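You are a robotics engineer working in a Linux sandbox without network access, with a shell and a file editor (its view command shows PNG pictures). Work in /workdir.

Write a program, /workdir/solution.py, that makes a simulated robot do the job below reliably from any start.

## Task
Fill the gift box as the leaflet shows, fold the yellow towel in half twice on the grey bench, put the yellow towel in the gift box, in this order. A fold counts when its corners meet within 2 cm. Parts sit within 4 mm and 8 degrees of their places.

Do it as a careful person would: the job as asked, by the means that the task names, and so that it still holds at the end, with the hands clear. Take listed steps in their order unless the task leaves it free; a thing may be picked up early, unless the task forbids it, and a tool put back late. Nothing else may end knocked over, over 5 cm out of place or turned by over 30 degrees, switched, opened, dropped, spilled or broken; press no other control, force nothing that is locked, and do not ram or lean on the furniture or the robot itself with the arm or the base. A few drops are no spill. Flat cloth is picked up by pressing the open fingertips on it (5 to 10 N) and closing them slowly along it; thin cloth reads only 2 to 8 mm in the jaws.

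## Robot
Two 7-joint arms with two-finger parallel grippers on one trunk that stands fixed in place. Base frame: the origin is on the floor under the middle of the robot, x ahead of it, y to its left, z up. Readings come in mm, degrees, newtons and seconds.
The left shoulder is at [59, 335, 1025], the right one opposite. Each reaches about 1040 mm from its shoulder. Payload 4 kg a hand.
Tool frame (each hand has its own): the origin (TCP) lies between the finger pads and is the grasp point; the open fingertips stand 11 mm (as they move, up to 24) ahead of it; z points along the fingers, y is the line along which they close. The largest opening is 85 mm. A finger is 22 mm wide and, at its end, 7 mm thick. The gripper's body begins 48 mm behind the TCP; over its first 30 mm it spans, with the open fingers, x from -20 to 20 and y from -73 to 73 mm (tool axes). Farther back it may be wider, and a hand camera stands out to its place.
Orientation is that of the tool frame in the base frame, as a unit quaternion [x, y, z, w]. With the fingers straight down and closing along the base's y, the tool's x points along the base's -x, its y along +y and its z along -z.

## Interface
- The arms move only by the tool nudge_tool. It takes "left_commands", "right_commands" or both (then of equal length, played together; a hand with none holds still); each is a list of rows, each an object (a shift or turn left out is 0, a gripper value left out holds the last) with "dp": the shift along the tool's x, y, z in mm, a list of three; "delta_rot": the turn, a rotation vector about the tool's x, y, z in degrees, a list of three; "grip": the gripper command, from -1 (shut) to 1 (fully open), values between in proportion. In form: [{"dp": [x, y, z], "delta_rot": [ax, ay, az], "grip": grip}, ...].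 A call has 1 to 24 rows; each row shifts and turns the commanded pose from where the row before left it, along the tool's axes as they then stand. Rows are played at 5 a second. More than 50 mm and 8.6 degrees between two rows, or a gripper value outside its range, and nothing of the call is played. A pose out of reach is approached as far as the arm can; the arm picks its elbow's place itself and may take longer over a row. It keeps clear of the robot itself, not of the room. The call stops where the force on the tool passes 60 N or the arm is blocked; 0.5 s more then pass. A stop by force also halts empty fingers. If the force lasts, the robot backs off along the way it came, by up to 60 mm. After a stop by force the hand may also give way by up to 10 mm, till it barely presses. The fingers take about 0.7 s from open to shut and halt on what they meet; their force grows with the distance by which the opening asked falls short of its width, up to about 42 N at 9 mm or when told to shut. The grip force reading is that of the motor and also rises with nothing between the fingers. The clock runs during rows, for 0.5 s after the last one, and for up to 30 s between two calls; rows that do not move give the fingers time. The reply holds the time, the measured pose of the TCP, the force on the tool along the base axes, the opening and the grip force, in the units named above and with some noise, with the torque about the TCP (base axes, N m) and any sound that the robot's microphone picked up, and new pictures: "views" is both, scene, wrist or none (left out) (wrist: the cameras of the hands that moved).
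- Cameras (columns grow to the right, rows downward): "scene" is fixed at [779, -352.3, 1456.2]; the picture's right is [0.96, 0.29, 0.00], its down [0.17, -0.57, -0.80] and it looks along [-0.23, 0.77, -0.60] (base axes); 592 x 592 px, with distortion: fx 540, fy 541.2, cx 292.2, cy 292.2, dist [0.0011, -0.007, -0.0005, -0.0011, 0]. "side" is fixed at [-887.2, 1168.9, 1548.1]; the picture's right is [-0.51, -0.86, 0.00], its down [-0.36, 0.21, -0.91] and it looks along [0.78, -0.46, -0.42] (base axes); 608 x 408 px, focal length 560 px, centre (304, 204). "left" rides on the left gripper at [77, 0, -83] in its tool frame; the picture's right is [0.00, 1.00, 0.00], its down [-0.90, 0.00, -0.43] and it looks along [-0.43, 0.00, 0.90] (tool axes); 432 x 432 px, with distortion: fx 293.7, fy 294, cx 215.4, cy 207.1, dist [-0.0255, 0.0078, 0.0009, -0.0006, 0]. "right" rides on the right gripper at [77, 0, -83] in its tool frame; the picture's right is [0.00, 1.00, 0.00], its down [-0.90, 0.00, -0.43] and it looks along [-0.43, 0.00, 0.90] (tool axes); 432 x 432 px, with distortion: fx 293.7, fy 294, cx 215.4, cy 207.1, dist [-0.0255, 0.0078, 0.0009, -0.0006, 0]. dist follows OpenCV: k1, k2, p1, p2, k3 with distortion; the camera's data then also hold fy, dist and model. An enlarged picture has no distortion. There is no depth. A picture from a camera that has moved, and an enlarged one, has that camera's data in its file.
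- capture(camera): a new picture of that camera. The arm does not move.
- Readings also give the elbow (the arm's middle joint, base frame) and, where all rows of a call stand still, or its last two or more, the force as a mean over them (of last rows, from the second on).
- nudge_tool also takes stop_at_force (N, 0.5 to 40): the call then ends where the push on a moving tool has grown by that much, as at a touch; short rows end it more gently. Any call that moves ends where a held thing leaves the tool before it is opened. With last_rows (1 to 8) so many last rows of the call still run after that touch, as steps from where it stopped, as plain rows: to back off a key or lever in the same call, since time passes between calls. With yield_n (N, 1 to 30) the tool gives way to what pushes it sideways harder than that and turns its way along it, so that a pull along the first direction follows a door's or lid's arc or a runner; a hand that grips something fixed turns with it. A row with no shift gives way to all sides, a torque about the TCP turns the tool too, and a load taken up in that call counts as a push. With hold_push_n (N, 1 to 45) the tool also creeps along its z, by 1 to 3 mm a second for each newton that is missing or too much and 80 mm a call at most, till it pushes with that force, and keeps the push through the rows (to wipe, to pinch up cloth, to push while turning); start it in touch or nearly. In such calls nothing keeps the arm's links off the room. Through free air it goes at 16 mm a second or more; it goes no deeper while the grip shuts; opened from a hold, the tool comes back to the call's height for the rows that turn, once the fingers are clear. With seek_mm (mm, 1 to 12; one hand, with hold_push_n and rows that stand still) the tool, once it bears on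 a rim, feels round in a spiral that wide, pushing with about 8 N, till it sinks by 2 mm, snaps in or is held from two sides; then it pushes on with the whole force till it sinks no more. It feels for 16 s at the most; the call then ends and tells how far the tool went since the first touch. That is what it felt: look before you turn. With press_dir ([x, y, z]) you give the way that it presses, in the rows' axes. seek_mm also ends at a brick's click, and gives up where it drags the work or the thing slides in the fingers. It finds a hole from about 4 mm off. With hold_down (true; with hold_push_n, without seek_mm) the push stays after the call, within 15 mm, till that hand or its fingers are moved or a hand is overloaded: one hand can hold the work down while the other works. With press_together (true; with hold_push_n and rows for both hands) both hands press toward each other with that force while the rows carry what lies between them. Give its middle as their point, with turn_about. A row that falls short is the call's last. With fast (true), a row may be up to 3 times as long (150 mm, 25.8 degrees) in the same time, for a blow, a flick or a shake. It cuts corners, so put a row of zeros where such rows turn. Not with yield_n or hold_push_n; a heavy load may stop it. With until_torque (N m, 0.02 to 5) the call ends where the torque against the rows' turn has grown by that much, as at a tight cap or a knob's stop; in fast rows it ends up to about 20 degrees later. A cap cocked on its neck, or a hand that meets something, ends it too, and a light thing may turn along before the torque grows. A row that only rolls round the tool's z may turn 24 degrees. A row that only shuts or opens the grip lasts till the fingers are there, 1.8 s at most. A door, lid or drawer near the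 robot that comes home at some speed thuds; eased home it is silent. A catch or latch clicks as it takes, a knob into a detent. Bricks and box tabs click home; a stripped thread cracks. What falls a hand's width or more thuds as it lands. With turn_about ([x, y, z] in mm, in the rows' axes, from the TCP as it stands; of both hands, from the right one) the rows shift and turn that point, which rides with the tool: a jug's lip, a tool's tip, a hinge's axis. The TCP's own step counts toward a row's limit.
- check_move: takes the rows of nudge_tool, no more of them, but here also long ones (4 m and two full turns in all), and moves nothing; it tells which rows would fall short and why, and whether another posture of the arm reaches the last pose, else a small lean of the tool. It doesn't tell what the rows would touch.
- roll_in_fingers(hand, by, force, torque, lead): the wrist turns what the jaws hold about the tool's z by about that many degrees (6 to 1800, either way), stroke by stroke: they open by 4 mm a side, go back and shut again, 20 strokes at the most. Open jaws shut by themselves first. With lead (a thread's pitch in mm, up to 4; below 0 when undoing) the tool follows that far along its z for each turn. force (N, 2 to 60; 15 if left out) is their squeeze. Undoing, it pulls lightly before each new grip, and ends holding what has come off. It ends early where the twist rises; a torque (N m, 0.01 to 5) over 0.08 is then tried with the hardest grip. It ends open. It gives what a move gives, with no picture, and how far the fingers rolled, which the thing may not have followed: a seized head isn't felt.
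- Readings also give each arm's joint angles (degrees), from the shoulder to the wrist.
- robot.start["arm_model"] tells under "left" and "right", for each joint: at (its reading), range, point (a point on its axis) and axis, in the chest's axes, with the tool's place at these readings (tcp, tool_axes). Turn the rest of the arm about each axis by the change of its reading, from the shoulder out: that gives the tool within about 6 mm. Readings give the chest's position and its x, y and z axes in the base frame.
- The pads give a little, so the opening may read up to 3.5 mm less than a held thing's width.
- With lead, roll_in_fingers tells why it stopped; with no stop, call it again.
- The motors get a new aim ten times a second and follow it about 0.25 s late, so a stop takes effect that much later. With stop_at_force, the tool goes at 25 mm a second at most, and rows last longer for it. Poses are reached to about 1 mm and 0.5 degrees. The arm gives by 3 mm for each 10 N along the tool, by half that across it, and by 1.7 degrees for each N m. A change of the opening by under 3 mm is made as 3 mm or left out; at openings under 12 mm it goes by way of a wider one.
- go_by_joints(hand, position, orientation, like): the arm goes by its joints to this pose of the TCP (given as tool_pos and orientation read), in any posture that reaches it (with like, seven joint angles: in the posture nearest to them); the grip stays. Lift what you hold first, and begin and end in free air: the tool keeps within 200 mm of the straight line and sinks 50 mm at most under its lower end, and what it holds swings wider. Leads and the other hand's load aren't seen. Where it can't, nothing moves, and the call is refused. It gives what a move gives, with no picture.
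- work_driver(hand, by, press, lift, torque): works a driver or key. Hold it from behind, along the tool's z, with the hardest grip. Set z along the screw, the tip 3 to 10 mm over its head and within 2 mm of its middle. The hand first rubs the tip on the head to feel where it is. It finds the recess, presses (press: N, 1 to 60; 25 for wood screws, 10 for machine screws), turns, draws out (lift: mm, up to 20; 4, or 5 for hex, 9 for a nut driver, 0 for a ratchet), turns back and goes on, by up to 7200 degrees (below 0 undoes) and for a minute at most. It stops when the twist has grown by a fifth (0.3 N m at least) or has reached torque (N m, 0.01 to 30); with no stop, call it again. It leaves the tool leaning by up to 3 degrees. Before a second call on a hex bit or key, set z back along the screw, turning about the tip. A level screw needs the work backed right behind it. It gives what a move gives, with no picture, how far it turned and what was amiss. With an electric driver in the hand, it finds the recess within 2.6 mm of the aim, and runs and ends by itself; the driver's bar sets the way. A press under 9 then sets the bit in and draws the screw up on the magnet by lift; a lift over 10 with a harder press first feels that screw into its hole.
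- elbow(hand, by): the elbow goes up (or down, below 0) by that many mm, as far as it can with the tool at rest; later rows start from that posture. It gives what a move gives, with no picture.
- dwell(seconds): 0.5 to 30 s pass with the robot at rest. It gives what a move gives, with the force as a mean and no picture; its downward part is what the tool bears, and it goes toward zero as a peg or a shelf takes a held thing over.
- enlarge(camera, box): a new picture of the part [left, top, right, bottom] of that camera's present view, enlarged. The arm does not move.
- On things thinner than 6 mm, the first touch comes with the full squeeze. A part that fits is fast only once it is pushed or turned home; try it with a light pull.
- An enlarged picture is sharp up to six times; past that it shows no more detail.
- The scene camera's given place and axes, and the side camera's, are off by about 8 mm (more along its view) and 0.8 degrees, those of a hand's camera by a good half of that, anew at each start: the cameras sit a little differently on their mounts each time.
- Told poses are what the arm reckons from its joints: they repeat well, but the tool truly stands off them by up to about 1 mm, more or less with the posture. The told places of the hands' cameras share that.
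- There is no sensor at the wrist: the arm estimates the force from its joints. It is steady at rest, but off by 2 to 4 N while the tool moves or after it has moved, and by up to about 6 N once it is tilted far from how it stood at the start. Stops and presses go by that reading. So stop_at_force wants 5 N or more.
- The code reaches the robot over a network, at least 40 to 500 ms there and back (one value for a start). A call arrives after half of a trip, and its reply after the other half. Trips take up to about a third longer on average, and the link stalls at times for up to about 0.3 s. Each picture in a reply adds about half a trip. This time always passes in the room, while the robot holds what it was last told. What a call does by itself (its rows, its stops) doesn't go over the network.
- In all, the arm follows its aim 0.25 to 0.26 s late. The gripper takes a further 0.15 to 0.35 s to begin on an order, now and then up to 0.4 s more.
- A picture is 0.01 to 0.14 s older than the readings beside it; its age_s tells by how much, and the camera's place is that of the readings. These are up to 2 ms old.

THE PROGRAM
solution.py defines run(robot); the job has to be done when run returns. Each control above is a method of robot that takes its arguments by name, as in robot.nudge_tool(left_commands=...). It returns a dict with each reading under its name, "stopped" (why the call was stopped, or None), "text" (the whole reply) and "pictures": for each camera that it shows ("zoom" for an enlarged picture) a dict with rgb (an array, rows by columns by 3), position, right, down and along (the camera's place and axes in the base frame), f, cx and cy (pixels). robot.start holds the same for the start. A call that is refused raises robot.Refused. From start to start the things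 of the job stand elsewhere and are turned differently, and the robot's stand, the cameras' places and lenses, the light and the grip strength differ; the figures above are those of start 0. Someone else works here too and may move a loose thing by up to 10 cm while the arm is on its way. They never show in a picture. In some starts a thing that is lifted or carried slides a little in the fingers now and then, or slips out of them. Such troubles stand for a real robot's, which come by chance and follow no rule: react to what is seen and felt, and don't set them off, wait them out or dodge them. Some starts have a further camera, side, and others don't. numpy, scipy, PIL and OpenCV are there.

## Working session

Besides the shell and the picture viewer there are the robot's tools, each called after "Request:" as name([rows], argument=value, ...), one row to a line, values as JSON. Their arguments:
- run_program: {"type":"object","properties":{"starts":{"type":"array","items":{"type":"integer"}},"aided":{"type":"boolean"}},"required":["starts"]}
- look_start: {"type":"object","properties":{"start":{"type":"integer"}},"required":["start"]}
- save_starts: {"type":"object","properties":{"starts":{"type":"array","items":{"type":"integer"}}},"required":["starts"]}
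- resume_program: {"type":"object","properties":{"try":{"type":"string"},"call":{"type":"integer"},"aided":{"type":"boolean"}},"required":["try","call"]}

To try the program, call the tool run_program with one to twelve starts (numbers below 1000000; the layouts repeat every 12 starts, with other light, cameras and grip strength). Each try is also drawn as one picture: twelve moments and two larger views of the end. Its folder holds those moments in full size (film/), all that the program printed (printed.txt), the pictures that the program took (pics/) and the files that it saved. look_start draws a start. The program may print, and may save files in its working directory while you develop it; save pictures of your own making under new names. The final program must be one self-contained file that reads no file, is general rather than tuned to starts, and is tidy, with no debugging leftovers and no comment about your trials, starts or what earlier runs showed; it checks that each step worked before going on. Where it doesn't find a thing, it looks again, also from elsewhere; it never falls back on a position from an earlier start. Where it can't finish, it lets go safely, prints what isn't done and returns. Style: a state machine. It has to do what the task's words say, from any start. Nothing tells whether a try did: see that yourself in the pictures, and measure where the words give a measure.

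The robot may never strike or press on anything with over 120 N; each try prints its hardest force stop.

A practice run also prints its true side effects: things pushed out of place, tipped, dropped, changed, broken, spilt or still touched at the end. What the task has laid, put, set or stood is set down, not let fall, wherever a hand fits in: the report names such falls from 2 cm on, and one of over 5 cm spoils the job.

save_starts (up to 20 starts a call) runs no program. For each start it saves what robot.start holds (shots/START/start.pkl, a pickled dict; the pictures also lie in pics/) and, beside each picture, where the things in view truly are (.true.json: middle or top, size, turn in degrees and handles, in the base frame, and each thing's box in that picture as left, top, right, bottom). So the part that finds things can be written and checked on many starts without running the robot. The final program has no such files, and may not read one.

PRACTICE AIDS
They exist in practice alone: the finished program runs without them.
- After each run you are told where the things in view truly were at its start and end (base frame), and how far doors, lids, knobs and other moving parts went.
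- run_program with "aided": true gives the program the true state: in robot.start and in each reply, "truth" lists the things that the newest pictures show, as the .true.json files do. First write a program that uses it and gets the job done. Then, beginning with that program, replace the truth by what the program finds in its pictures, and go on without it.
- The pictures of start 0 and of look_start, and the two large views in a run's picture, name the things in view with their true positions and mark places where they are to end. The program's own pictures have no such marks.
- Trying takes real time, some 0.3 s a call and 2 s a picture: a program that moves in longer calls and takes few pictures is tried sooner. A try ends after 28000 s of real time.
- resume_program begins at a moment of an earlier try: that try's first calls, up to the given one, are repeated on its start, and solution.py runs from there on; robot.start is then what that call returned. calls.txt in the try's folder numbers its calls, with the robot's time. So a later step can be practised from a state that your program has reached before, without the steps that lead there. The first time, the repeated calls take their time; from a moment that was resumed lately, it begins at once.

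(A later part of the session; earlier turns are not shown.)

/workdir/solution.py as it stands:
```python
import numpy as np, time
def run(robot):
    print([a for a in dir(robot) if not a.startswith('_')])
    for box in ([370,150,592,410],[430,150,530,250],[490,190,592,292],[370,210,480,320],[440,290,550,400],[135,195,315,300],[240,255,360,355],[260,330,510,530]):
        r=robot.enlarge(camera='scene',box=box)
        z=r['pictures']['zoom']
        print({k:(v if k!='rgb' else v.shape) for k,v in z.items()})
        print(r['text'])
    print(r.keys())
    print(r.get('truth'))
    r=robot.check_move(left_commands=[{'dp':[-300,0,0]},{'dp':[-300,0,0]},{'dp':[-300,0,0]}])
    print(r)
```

View /workdir/v/a.png

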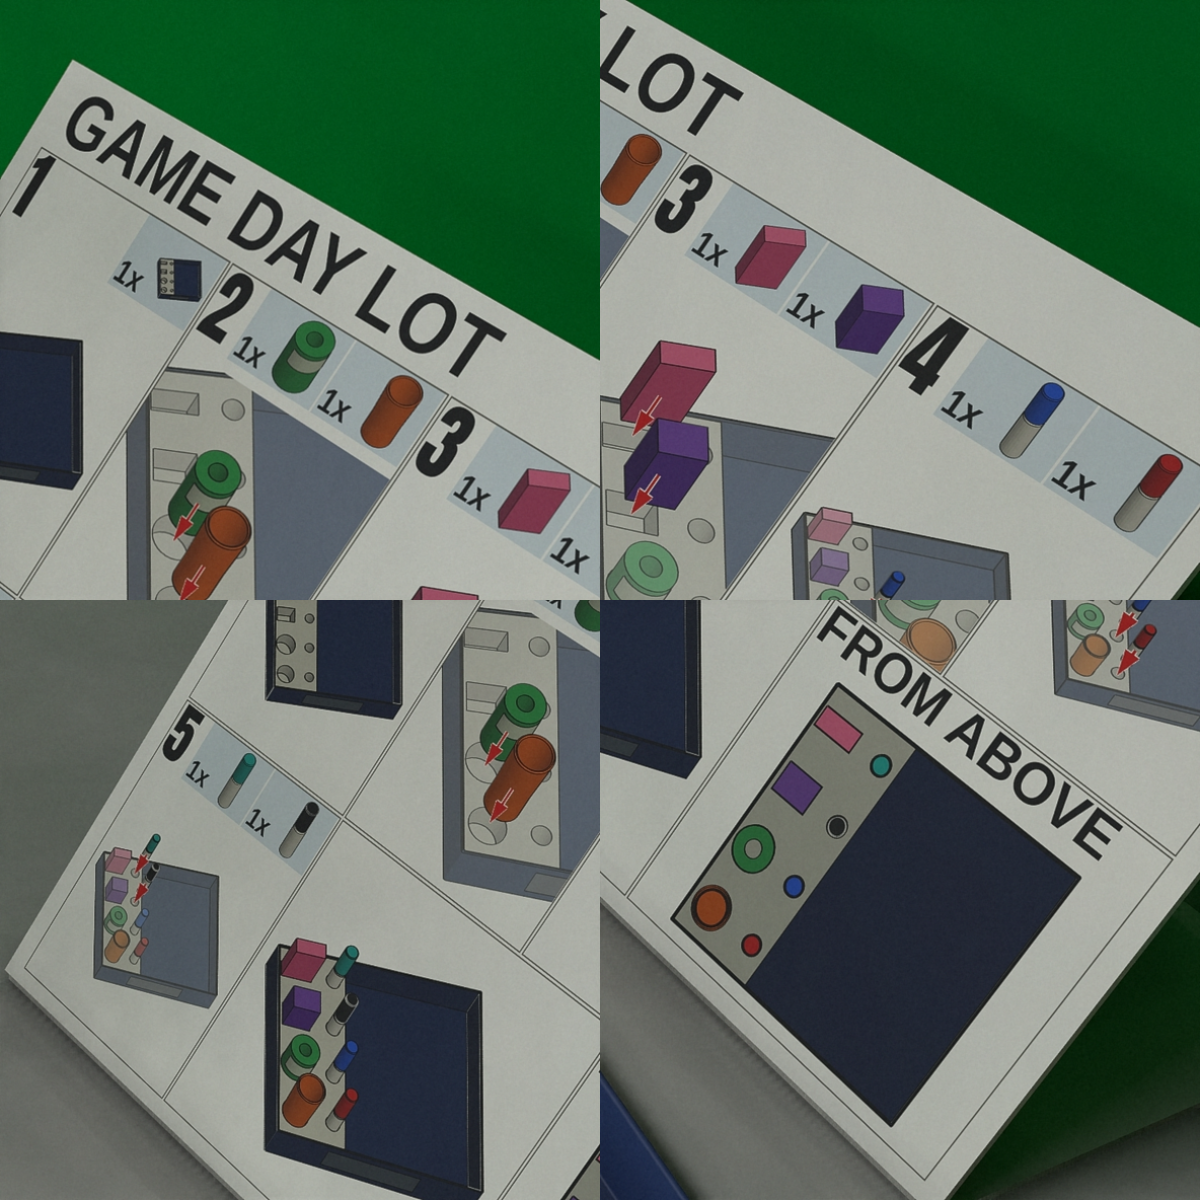

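View /workdir/v/b.png

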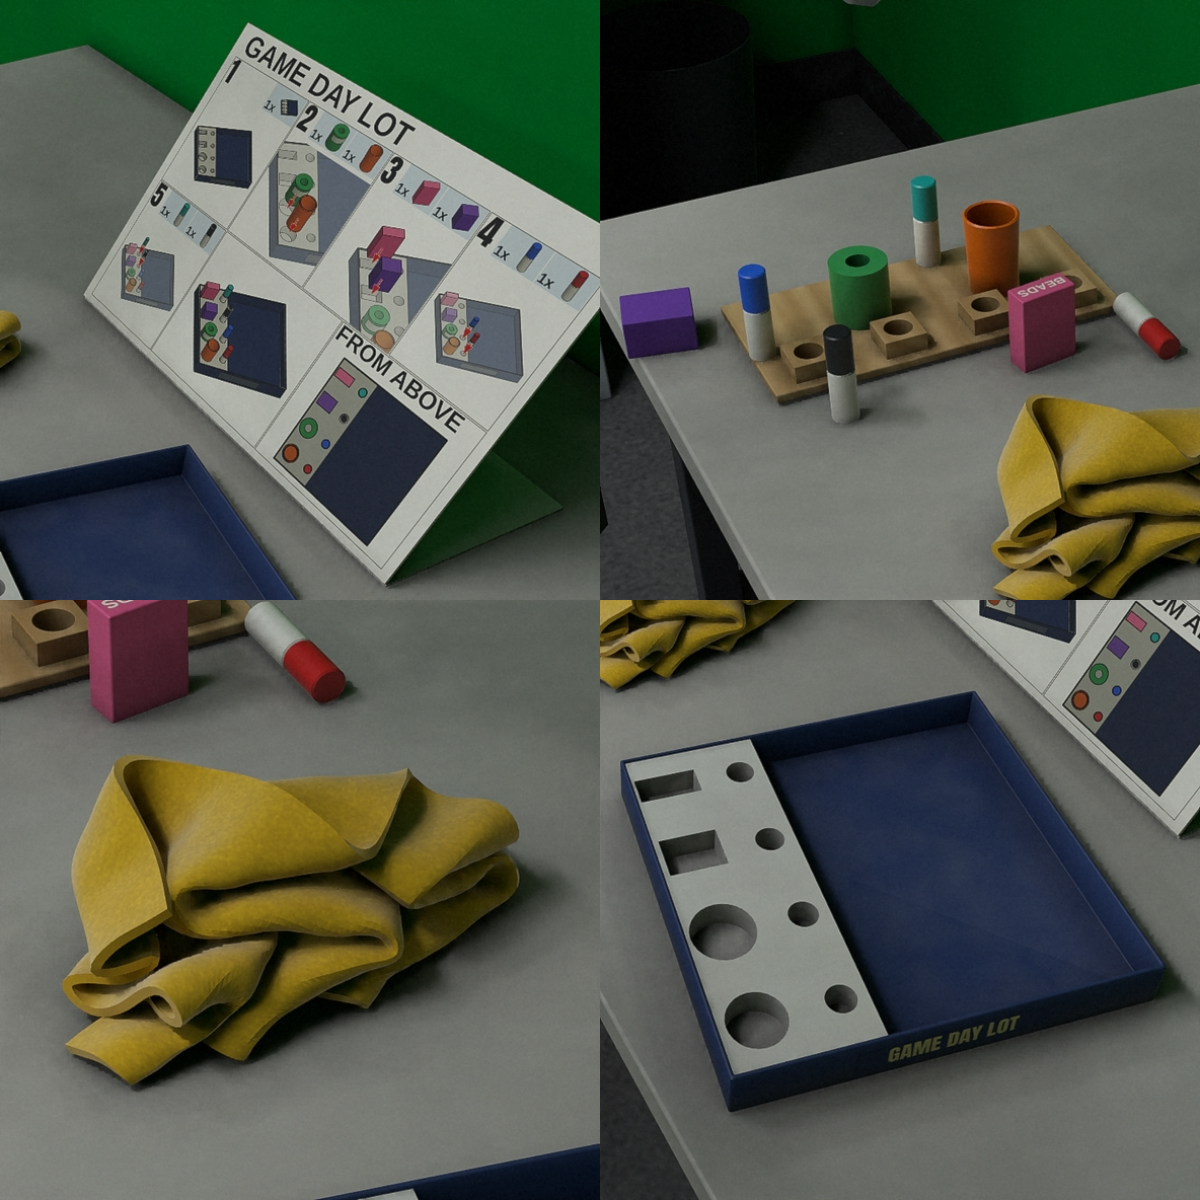

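```bash
mkdir -p /workdir/dev && cd /workdir/dev && cat > base0.py <<'EOF'
import math, time, pickle
import numpy as np
import cv2
from scipy.spatial.transform import Rotation as Rot

UP = np.array([0., 0., 1.])
def unit(v):
    v = np.asarray(v, float)
    return v / (np.linalg.norm(v) + 1e-12)
def rot(axis, deg):
    return Rot.from_rotvec(unit(axis) * math.radians(deg)).as_matrix()
def frame(z, y):
    z = unit(z); y = unit(np.asarray(y, float) - z * np.dot(y, z))
    return np.column_stack([np.cross(y, z), y, z])
def hdir(deg):
    return np.array([math.cos(math.radians(deg)), math.sin(math.radians(deg)), 0.])

class Bot:
    def __init__(s, robot):
        s.r = robot; s.last = dict(robot.start); s.log = []
    def up(s, r):
        s.last.update(r); return r
    def pose(s, h):
        return np.array(s.last[h + '_tool_pos'], float), Rot.from_quat(s.last[h + '_orientation']).as_matrix()
    def rows(s, h, way, step, turn=8., n=None):
        p, R = s.pose(h); out = []
        for i, w in enumerate(way):
            p1, R1 = np.array(w[0], float), w[1]
            if R1 is None: R1 = R
            rv = Rot.from_matrix(R.T @ R1).as_rotvec()
            k = n[i] if n else max(1, math.ceil(max(np.linalg.norm(p1 - p) / step, np.degrees(np.linalg.norm(rv)) / turn)))
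            d = (p1 - p) / k
            for j in range(k):
                row = {'dp': (R.T @ d).tolist(), 'delta_rot': np.degrees(rv / k).tolist()}
                if len(w) > 2 and w[2] is not None: row['grip'] = w[2]
                out.append(row); R = R @ Rot.from_rotvec(rv / k).as_matrix()
            p = p1
        return out
    def move(s, h, way, step=45., turn=8., **kw):
        rows = s.rows(h, way, step, turn)
        t0 = time.time()
        for i in range(0, len(rows), 24):
            r = s.up(s.r.nudge_tool(**{h + '_commands': rows[i:i + 24]}, **kw))
            if r['stopped']: print('stopped', r['stopped']); break
        p, R = s.pose(h)
        print(f"move {h} clock {r['clock']} real {time.time()-t0:.1f} pos {p} err {np.round(p-np.array(way[-1][0]),1)} w {r[h+'_width']} F {r[h+'_force']} J {r[h+'_joint angles']}")
        return r
    def grip(s, h, mm, n=1, **kw):
        g0 = s.last[h + '_width'] / 42.5 - 1; g1 = mm / 42.5 - 1
        rows = [{'grip': float(np.clip(g0 + (g1 - g0) * (i + 1) / n, -1, 1))} for i in range(n)]
        t0 = time.time()
        r = s.up(s.r.nudge_tool(**{h + '_commands': rows}, **kw))
        print(f"grip {h} clock {r['clock']} real {time.time()-t0:.1f} pos {r[h+'_tool_pos']} w {r[h+'_width']} ff {r[h+'_finger_force']} F {r[h+'_force']}")
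        return r
    def towel(s, r=None):
        for t in (r or s.last).get('truth', []):
            if t['name'] == 'yellow towel': return t
    def zoom(s, cam, p, half):
        c = s.last_pic[cam] if hasattr(s, 'last_pic') else s.r.start['pictures'][cam]
        d = np.array(p) - c['position']; z = d @ c['along']
        u, v = c['cx'] + c['f'] * (d @ c['right']) / z, c['cy'] + c['f'] * (d @ c['down']) / z
        k = c['f'] * half / z; H, W = c['rgb'].shape[:2]
        return s.r.enlarge(camera=cam, box=[int(max(0, u - k)), int(max(0, v - k)), int(min(W, u + k)), int(min(H, v + k))])
EOF
cat > e1.py <<'EOF'
def run(robot):
    b = Bot(robot)
    D = frame([0,0,-1],[0,1,0])
    t0=time.time()
    b.move('left', [([520,490,950], D)])
    r=robot.capture(camera='left'); print('cap', time.time()-t0)
    b.grip('left', 60)
    b.move('left', [([520,490,770], D)])
    b.grip('left', 0, 5)
    b.move('left', [([520,490,1100], D)])
    r=robot.capture(camera='scene'); print(b.towel(r))
    r=robot.capture(camera='side')
    t0=time.time(); robot.dwell(seconds=2); print('dwell', time.time()-t0)
    r=robot.capture(camera='scene'); print(b.towel(r))
    b.move('left', [([450,350,1150], D)])
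    r=robot.capture(camera='scene'); print(b.towel(r))
    r=robot.capture(camera='side')
    r=robot.capture(camera='left')
    print(r['text'])
EOF
cat base0.py e1.py > ../solution.py
```

```text
(no output)
```

Request:
run_program(starts=[0], aided=true)

```text
start 0: the program ran to its end; ended at 17 s after 14 calls; force stops 0; side effects: rally towel is still touched; picture: runs/003_start0/film.png
truly, at the start (base frame, mm): gift box middle [738.0, 257.0, 758.0], turned 33.0 degrees; orange souvenir cup middle [350.0, 728.0, 780.0], turned -128.0 degrees; green sticker roll middle [271.0, 662.0, 772.0], turned -164.0 degrees; purple pin box middle [140.0, 599.0, 755.0], turned -57.0 degrees; pink bead box middle [412.0, 661.0, 770.0], turned -128.0 degrees; red face paint stick middle [474.0, 711.0, 749.0], turned 45.0 degrees; blue face paint stick middle [225.0, 592.0, 784.0], turned 169.0 degrees; black face paint stick middle [307.0, 552.0, 775.0], turned -155.0 degrees; teal face paint stick middle [289.0, 747.0, 784.0], turned -62.0 degrees; yellow towel middle [533.0, 498.0, 769.0], its own corners [[469.0, 410.0, 744.0], [542.0, 488.0, 742.0], [575.0, 604.0, 756.0], [504.0, 439.0, 800.0]], 16% lying open; grey bench top [912.0, 361.0, 740.0], turned -45.0 degrees; gift box top [779.0, 284.0, 744.0], turned 33.0 degrees; keepsake board middle [308.0, 689.0, 751.0], turned -45.0 degrees
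truly, at the end (base frame, mm): gift box middle [738.0, 257.0, 758.0], turned 33.0 degrees; orange souvenir cup middle [350.0, 728.0, 780.0], turned -128.0 degrees; green sticker roll middle [271.0, 662.0, 772.0], turned -164.0 degrees; purple pin box middle [140.0, 599.0, 755.0], turned -57.0 degrees; pink bead box middle [412.0, 661.0, 770.0], turned -128.0 degrees; red face paint stick middle [474.0, 711.0, 749.0], turned 45.0 degrees; blue face paint stick middle [225.0, 592.0, 784.0], turned 169.0 degrees; black face paint stick middle [307.0, 552.0, 775.0], turned -155.0 degrees; teal face paint stick middle [289.0, 747.0, 784.0], turned -62.0 degrees; yellow towel middle [464.0, 350.0, 1114.0], its own corners [[419.0, 287.0, 1075.0], [473.0, 327.0, 1082.0], [521.0, 405.0, 1037.0], [365.0, 279.0, 1105.0]], 15% lying open; grey bench top [912.0, 361.0, 740.0], turned -45.0 degrees; gift box top [779.0, 284.0, 744.0], turned 33.0 degrees
move left clock 2.4 real 2.4 pos [519.7 490.6 950.9] err [-0.3  0.6  0.9] w 85.1 F [-0.7, 0.2, 0.7] J [-6.7, 29.2, 19.8, 87.0, -10.4, 65.6, -151.5]
cap 3.786957263946533
grip left clock 4.4 real 2.0 pos [519.9, 489.4, 949.9] w 60.5 ff 0.0 F [-0.8, 0.2, 0.9]
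move left clock 5.8 real 4.1 pos [521.8 491.3 775.4] err [1.8 1.3 5.4] w 61.3 F [-0.9, 1.9, 11.0] J [-9.6, 44.0, 15.2, 98.1, -16.2, 39.6, -146.8]
grip left clock 9.8 real 29.0 pos [522.2, 492.3, 780.0] w 26.9 ff 37.3 F [-1.9, 1.9, 20.1]
move left clock 12.0 real 18.1 pos [ 522.   490.9 1089.7] err [  2.    0.9 -10.3] w 23.5 F [1.0, 0.3, 0.0] J [-6.9, 25.8, 21.8, 66.3, -9.4, 90.6, -153.1]
{'name': 'yellow towel', 'centre': [535.0, 489.0, 1053.0], 'corners': [[435.0, 420.0, 1041.0], [620.0, 493.0, 1007.0], [594.0, 558.0, 1034.0], [442.0, 495.0, 1073.0]], 'top_z': 1125.0, 'own_corners': [[488.0, 428.0, 1015.0], [542.0, 467.0, 1023.0], [588.0, 539.0, 977.0], [435.0, 420.0, 1041.0]], 'lies_open': 0.14}
dwell 20.074647665023804
{'name': 'yellow towel', 'centre': [535.0, 490.0, 1054.0], 'corners': [[434.0, 419.0, 1047.0], [620.0, 494.0, 1008.0], [605.0, 556.0, 1031.0], [442.0, 496.0, 1074.0]], 'top_z': 1125.0, 'own_corners': [[488.0, 427.0, 1016.0], [543.0, 467.0, 1023.0], [589.0, 544.0, 978.0], [434.0, 419.0, 1047.0]], 'lies_open': 0.15}
move left clock 16.9 real 17.3 pos [ 451.4  351.  1150.6] err [1.4 1.  0.6] w 23.5 F [-1.0, 0.7, 0.4] J [11.1, 10.7, 18.6, 75.8, -3.5, 94.2, -173.1]
{'name': 'yellow towel', 'centre': [464.0, 350.0, 1114.0], 'corners': [[365.0, 279.0, 1104.0], [549.0, 353.0, 1068.0], [533.0, 419.0, 1092.0], [371.0, 356.0, 1134.0]], 'top_z': 1186.0, 'own_corners': [[419.0, 287.0, 1075.0], [473.0, 327.0, 1082.0], [521.0, 407.0, 1037.0], [365.0, 279.0, 1104.0]], 'lies_open': 0.15}
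taken
```

```bash
cd /workdir; cat $(ls -d runs/* | tail -1)/printed.txt
```

```text
move left clock 2.4 real 2.4 pos [519.7 490.6 950.9] err [-0.3  0.6  0.9] w 85.1 F [-0.7, 0.2, 0.7] J [-6.7, 29.2, 19.8, 87.0, -10.4, 65.6, -151.5]
cap 3.786957263946533
grip left clock 4.4 real 2.0 pos [519.9, 489.4, 949.9] w 60.5 ff 0.0 F [-0.8, 0.2, 0.9]
move left clock 5.8 real 4.1 pos [521.8 491.3 775.4] err [1.8 1.3 5.4] w 61.3 F [-0.9, 1.9, 11.0] J [-9.6, 44.0, 15.2, 98.1, -16.2, 39.6, -146.8]
grip left clock 9.8 real 29.0 pos [522.2, 492.3, 780.0] w 26.9 ff 37.3 F [-1.9, 1.9, 20.1]
move left clock 12.0 real 18.1 pos [ 522.   490.9 1089.7] err [  2.    0.9 -10.3] w 23.5 F [1.0, 0.3, 0.0] J [-6.9, 25.8, 21.8, 66.3, -9.4, 90.6, -153.1]
{'name': 'yellow towel', 'centre': [535.0, 489.0, 1053.0], 'corners': [[435.0, 420.0, 1041.0], [620.0, 493.0, 1007.0], [594.0, 558.0, 1034.0], [442.0, 495.0, 1073.0]], 'top_z': 1125.0, 'own_corners': [[488.0, 428.0, 1015.0], [542.0, 467.0, 1023.0], [588.0, 539.0, 977.0], [435.0, 420.0, 1041.0]], 'lies_open': 0.14}
dwell 20.074647665023804
{'name': 'yellow towel', 'centre': [535.0, 490.0, 1054.0], 'corners': [[434.0, 419.0, 1047.0], [620.0, 494.0, 1008.0], [605.0, 556.0, 1031.0], [442.0, 496.0, 1074.0]], 'top_z': 1125.0, 'own_corners': [[488.0, 427.0, 1016.0], [543.0, 467.0, 1023.0], [589.0, 544.0, 978.0], [434.0, 419.0, 1047.0]], 'lies_open': 0.15}
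move left clock 16.9 real 17.3 pos [ 451.4  351.  1150.6] err [1.4 1.  0.6] w 23.5 F [-1.0, 0.7, 0.4] J [11.1, 10.7, 18.6, 75.8, -3.5, 94.2, -173.1]
{'name': 'yellow towel', 'centre': [464.0, 350.0, 1114.0], 'corners': [[365.0, 279.0, 1104.0], [549.0, 353.0, 1068.0], [533.0, 419.0, 1092.0], [371.0, 356.0, 1134.0]], 'top_z': 1186.0, 'own_corners': [[419.0, 287.0, 1075.0], [473.0, 327.0, 1082.0], [521.0, 407.0, 1037.0], [365.0, 279.0, 1104.0]], 'lies_open': 0.15}
taken
```

View /workdir/runs/003_start0/film.png

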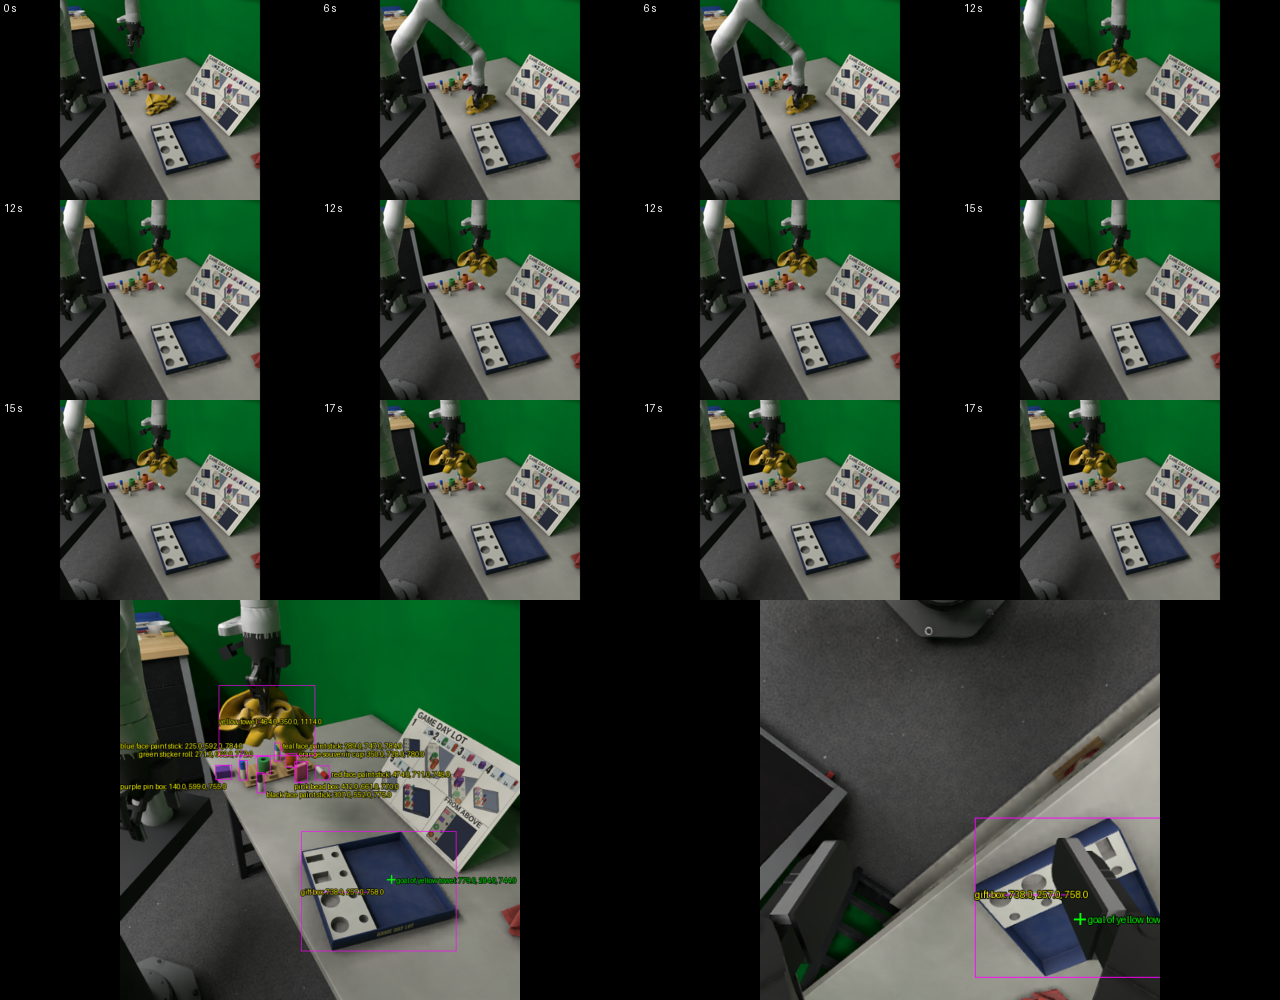

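```bash
cd /workdir/dev && cat > e2.py <<'EOF'
def run(robot):
    b = Bot(robot)
    print('T0', time.time())
    T = b.towel(robot.start); print(T)
    C = np.array(T['own_corners']); c0 = np.array(T['centre'])
    k = np.argmax(C[:,1]); c = C[k]
    d = unit((c0-c)*[1,1,0])
    y = np.cross(UP, d)
    if y[1] < 0: y = -y
    D = frame([0,0,-1], y)
    g = c + d*15
    b.move('left', [([g[0],g[1],900], D, 0.0)])
    r=robot.capture(camera='left')
    b.move('left', [([g[0],g[1],765], D)])
    b.up(robot.nudge_tool(left_commands=[{},{}], hold_push_n=7))
    print(b.last['text'])
    r=robot.capture(camera='left')
    b.grip('left', 0, 6, hold_push_n=7)
    r=robot.capture(camera='left')
    b.move('left', [([g[0],g[1]-50,900], D),([g[0]-50,g[1]-130,1250], D)])
    r=robot.capture(camera='scene'); print(b.towel(r))
    r=robot.capture(camera='side')
    r=robot.capture(camera='left')
    print('T1', time.time())
EOF
cat base0.py e2.py > ../solution.py
```

```text
(no output)
```

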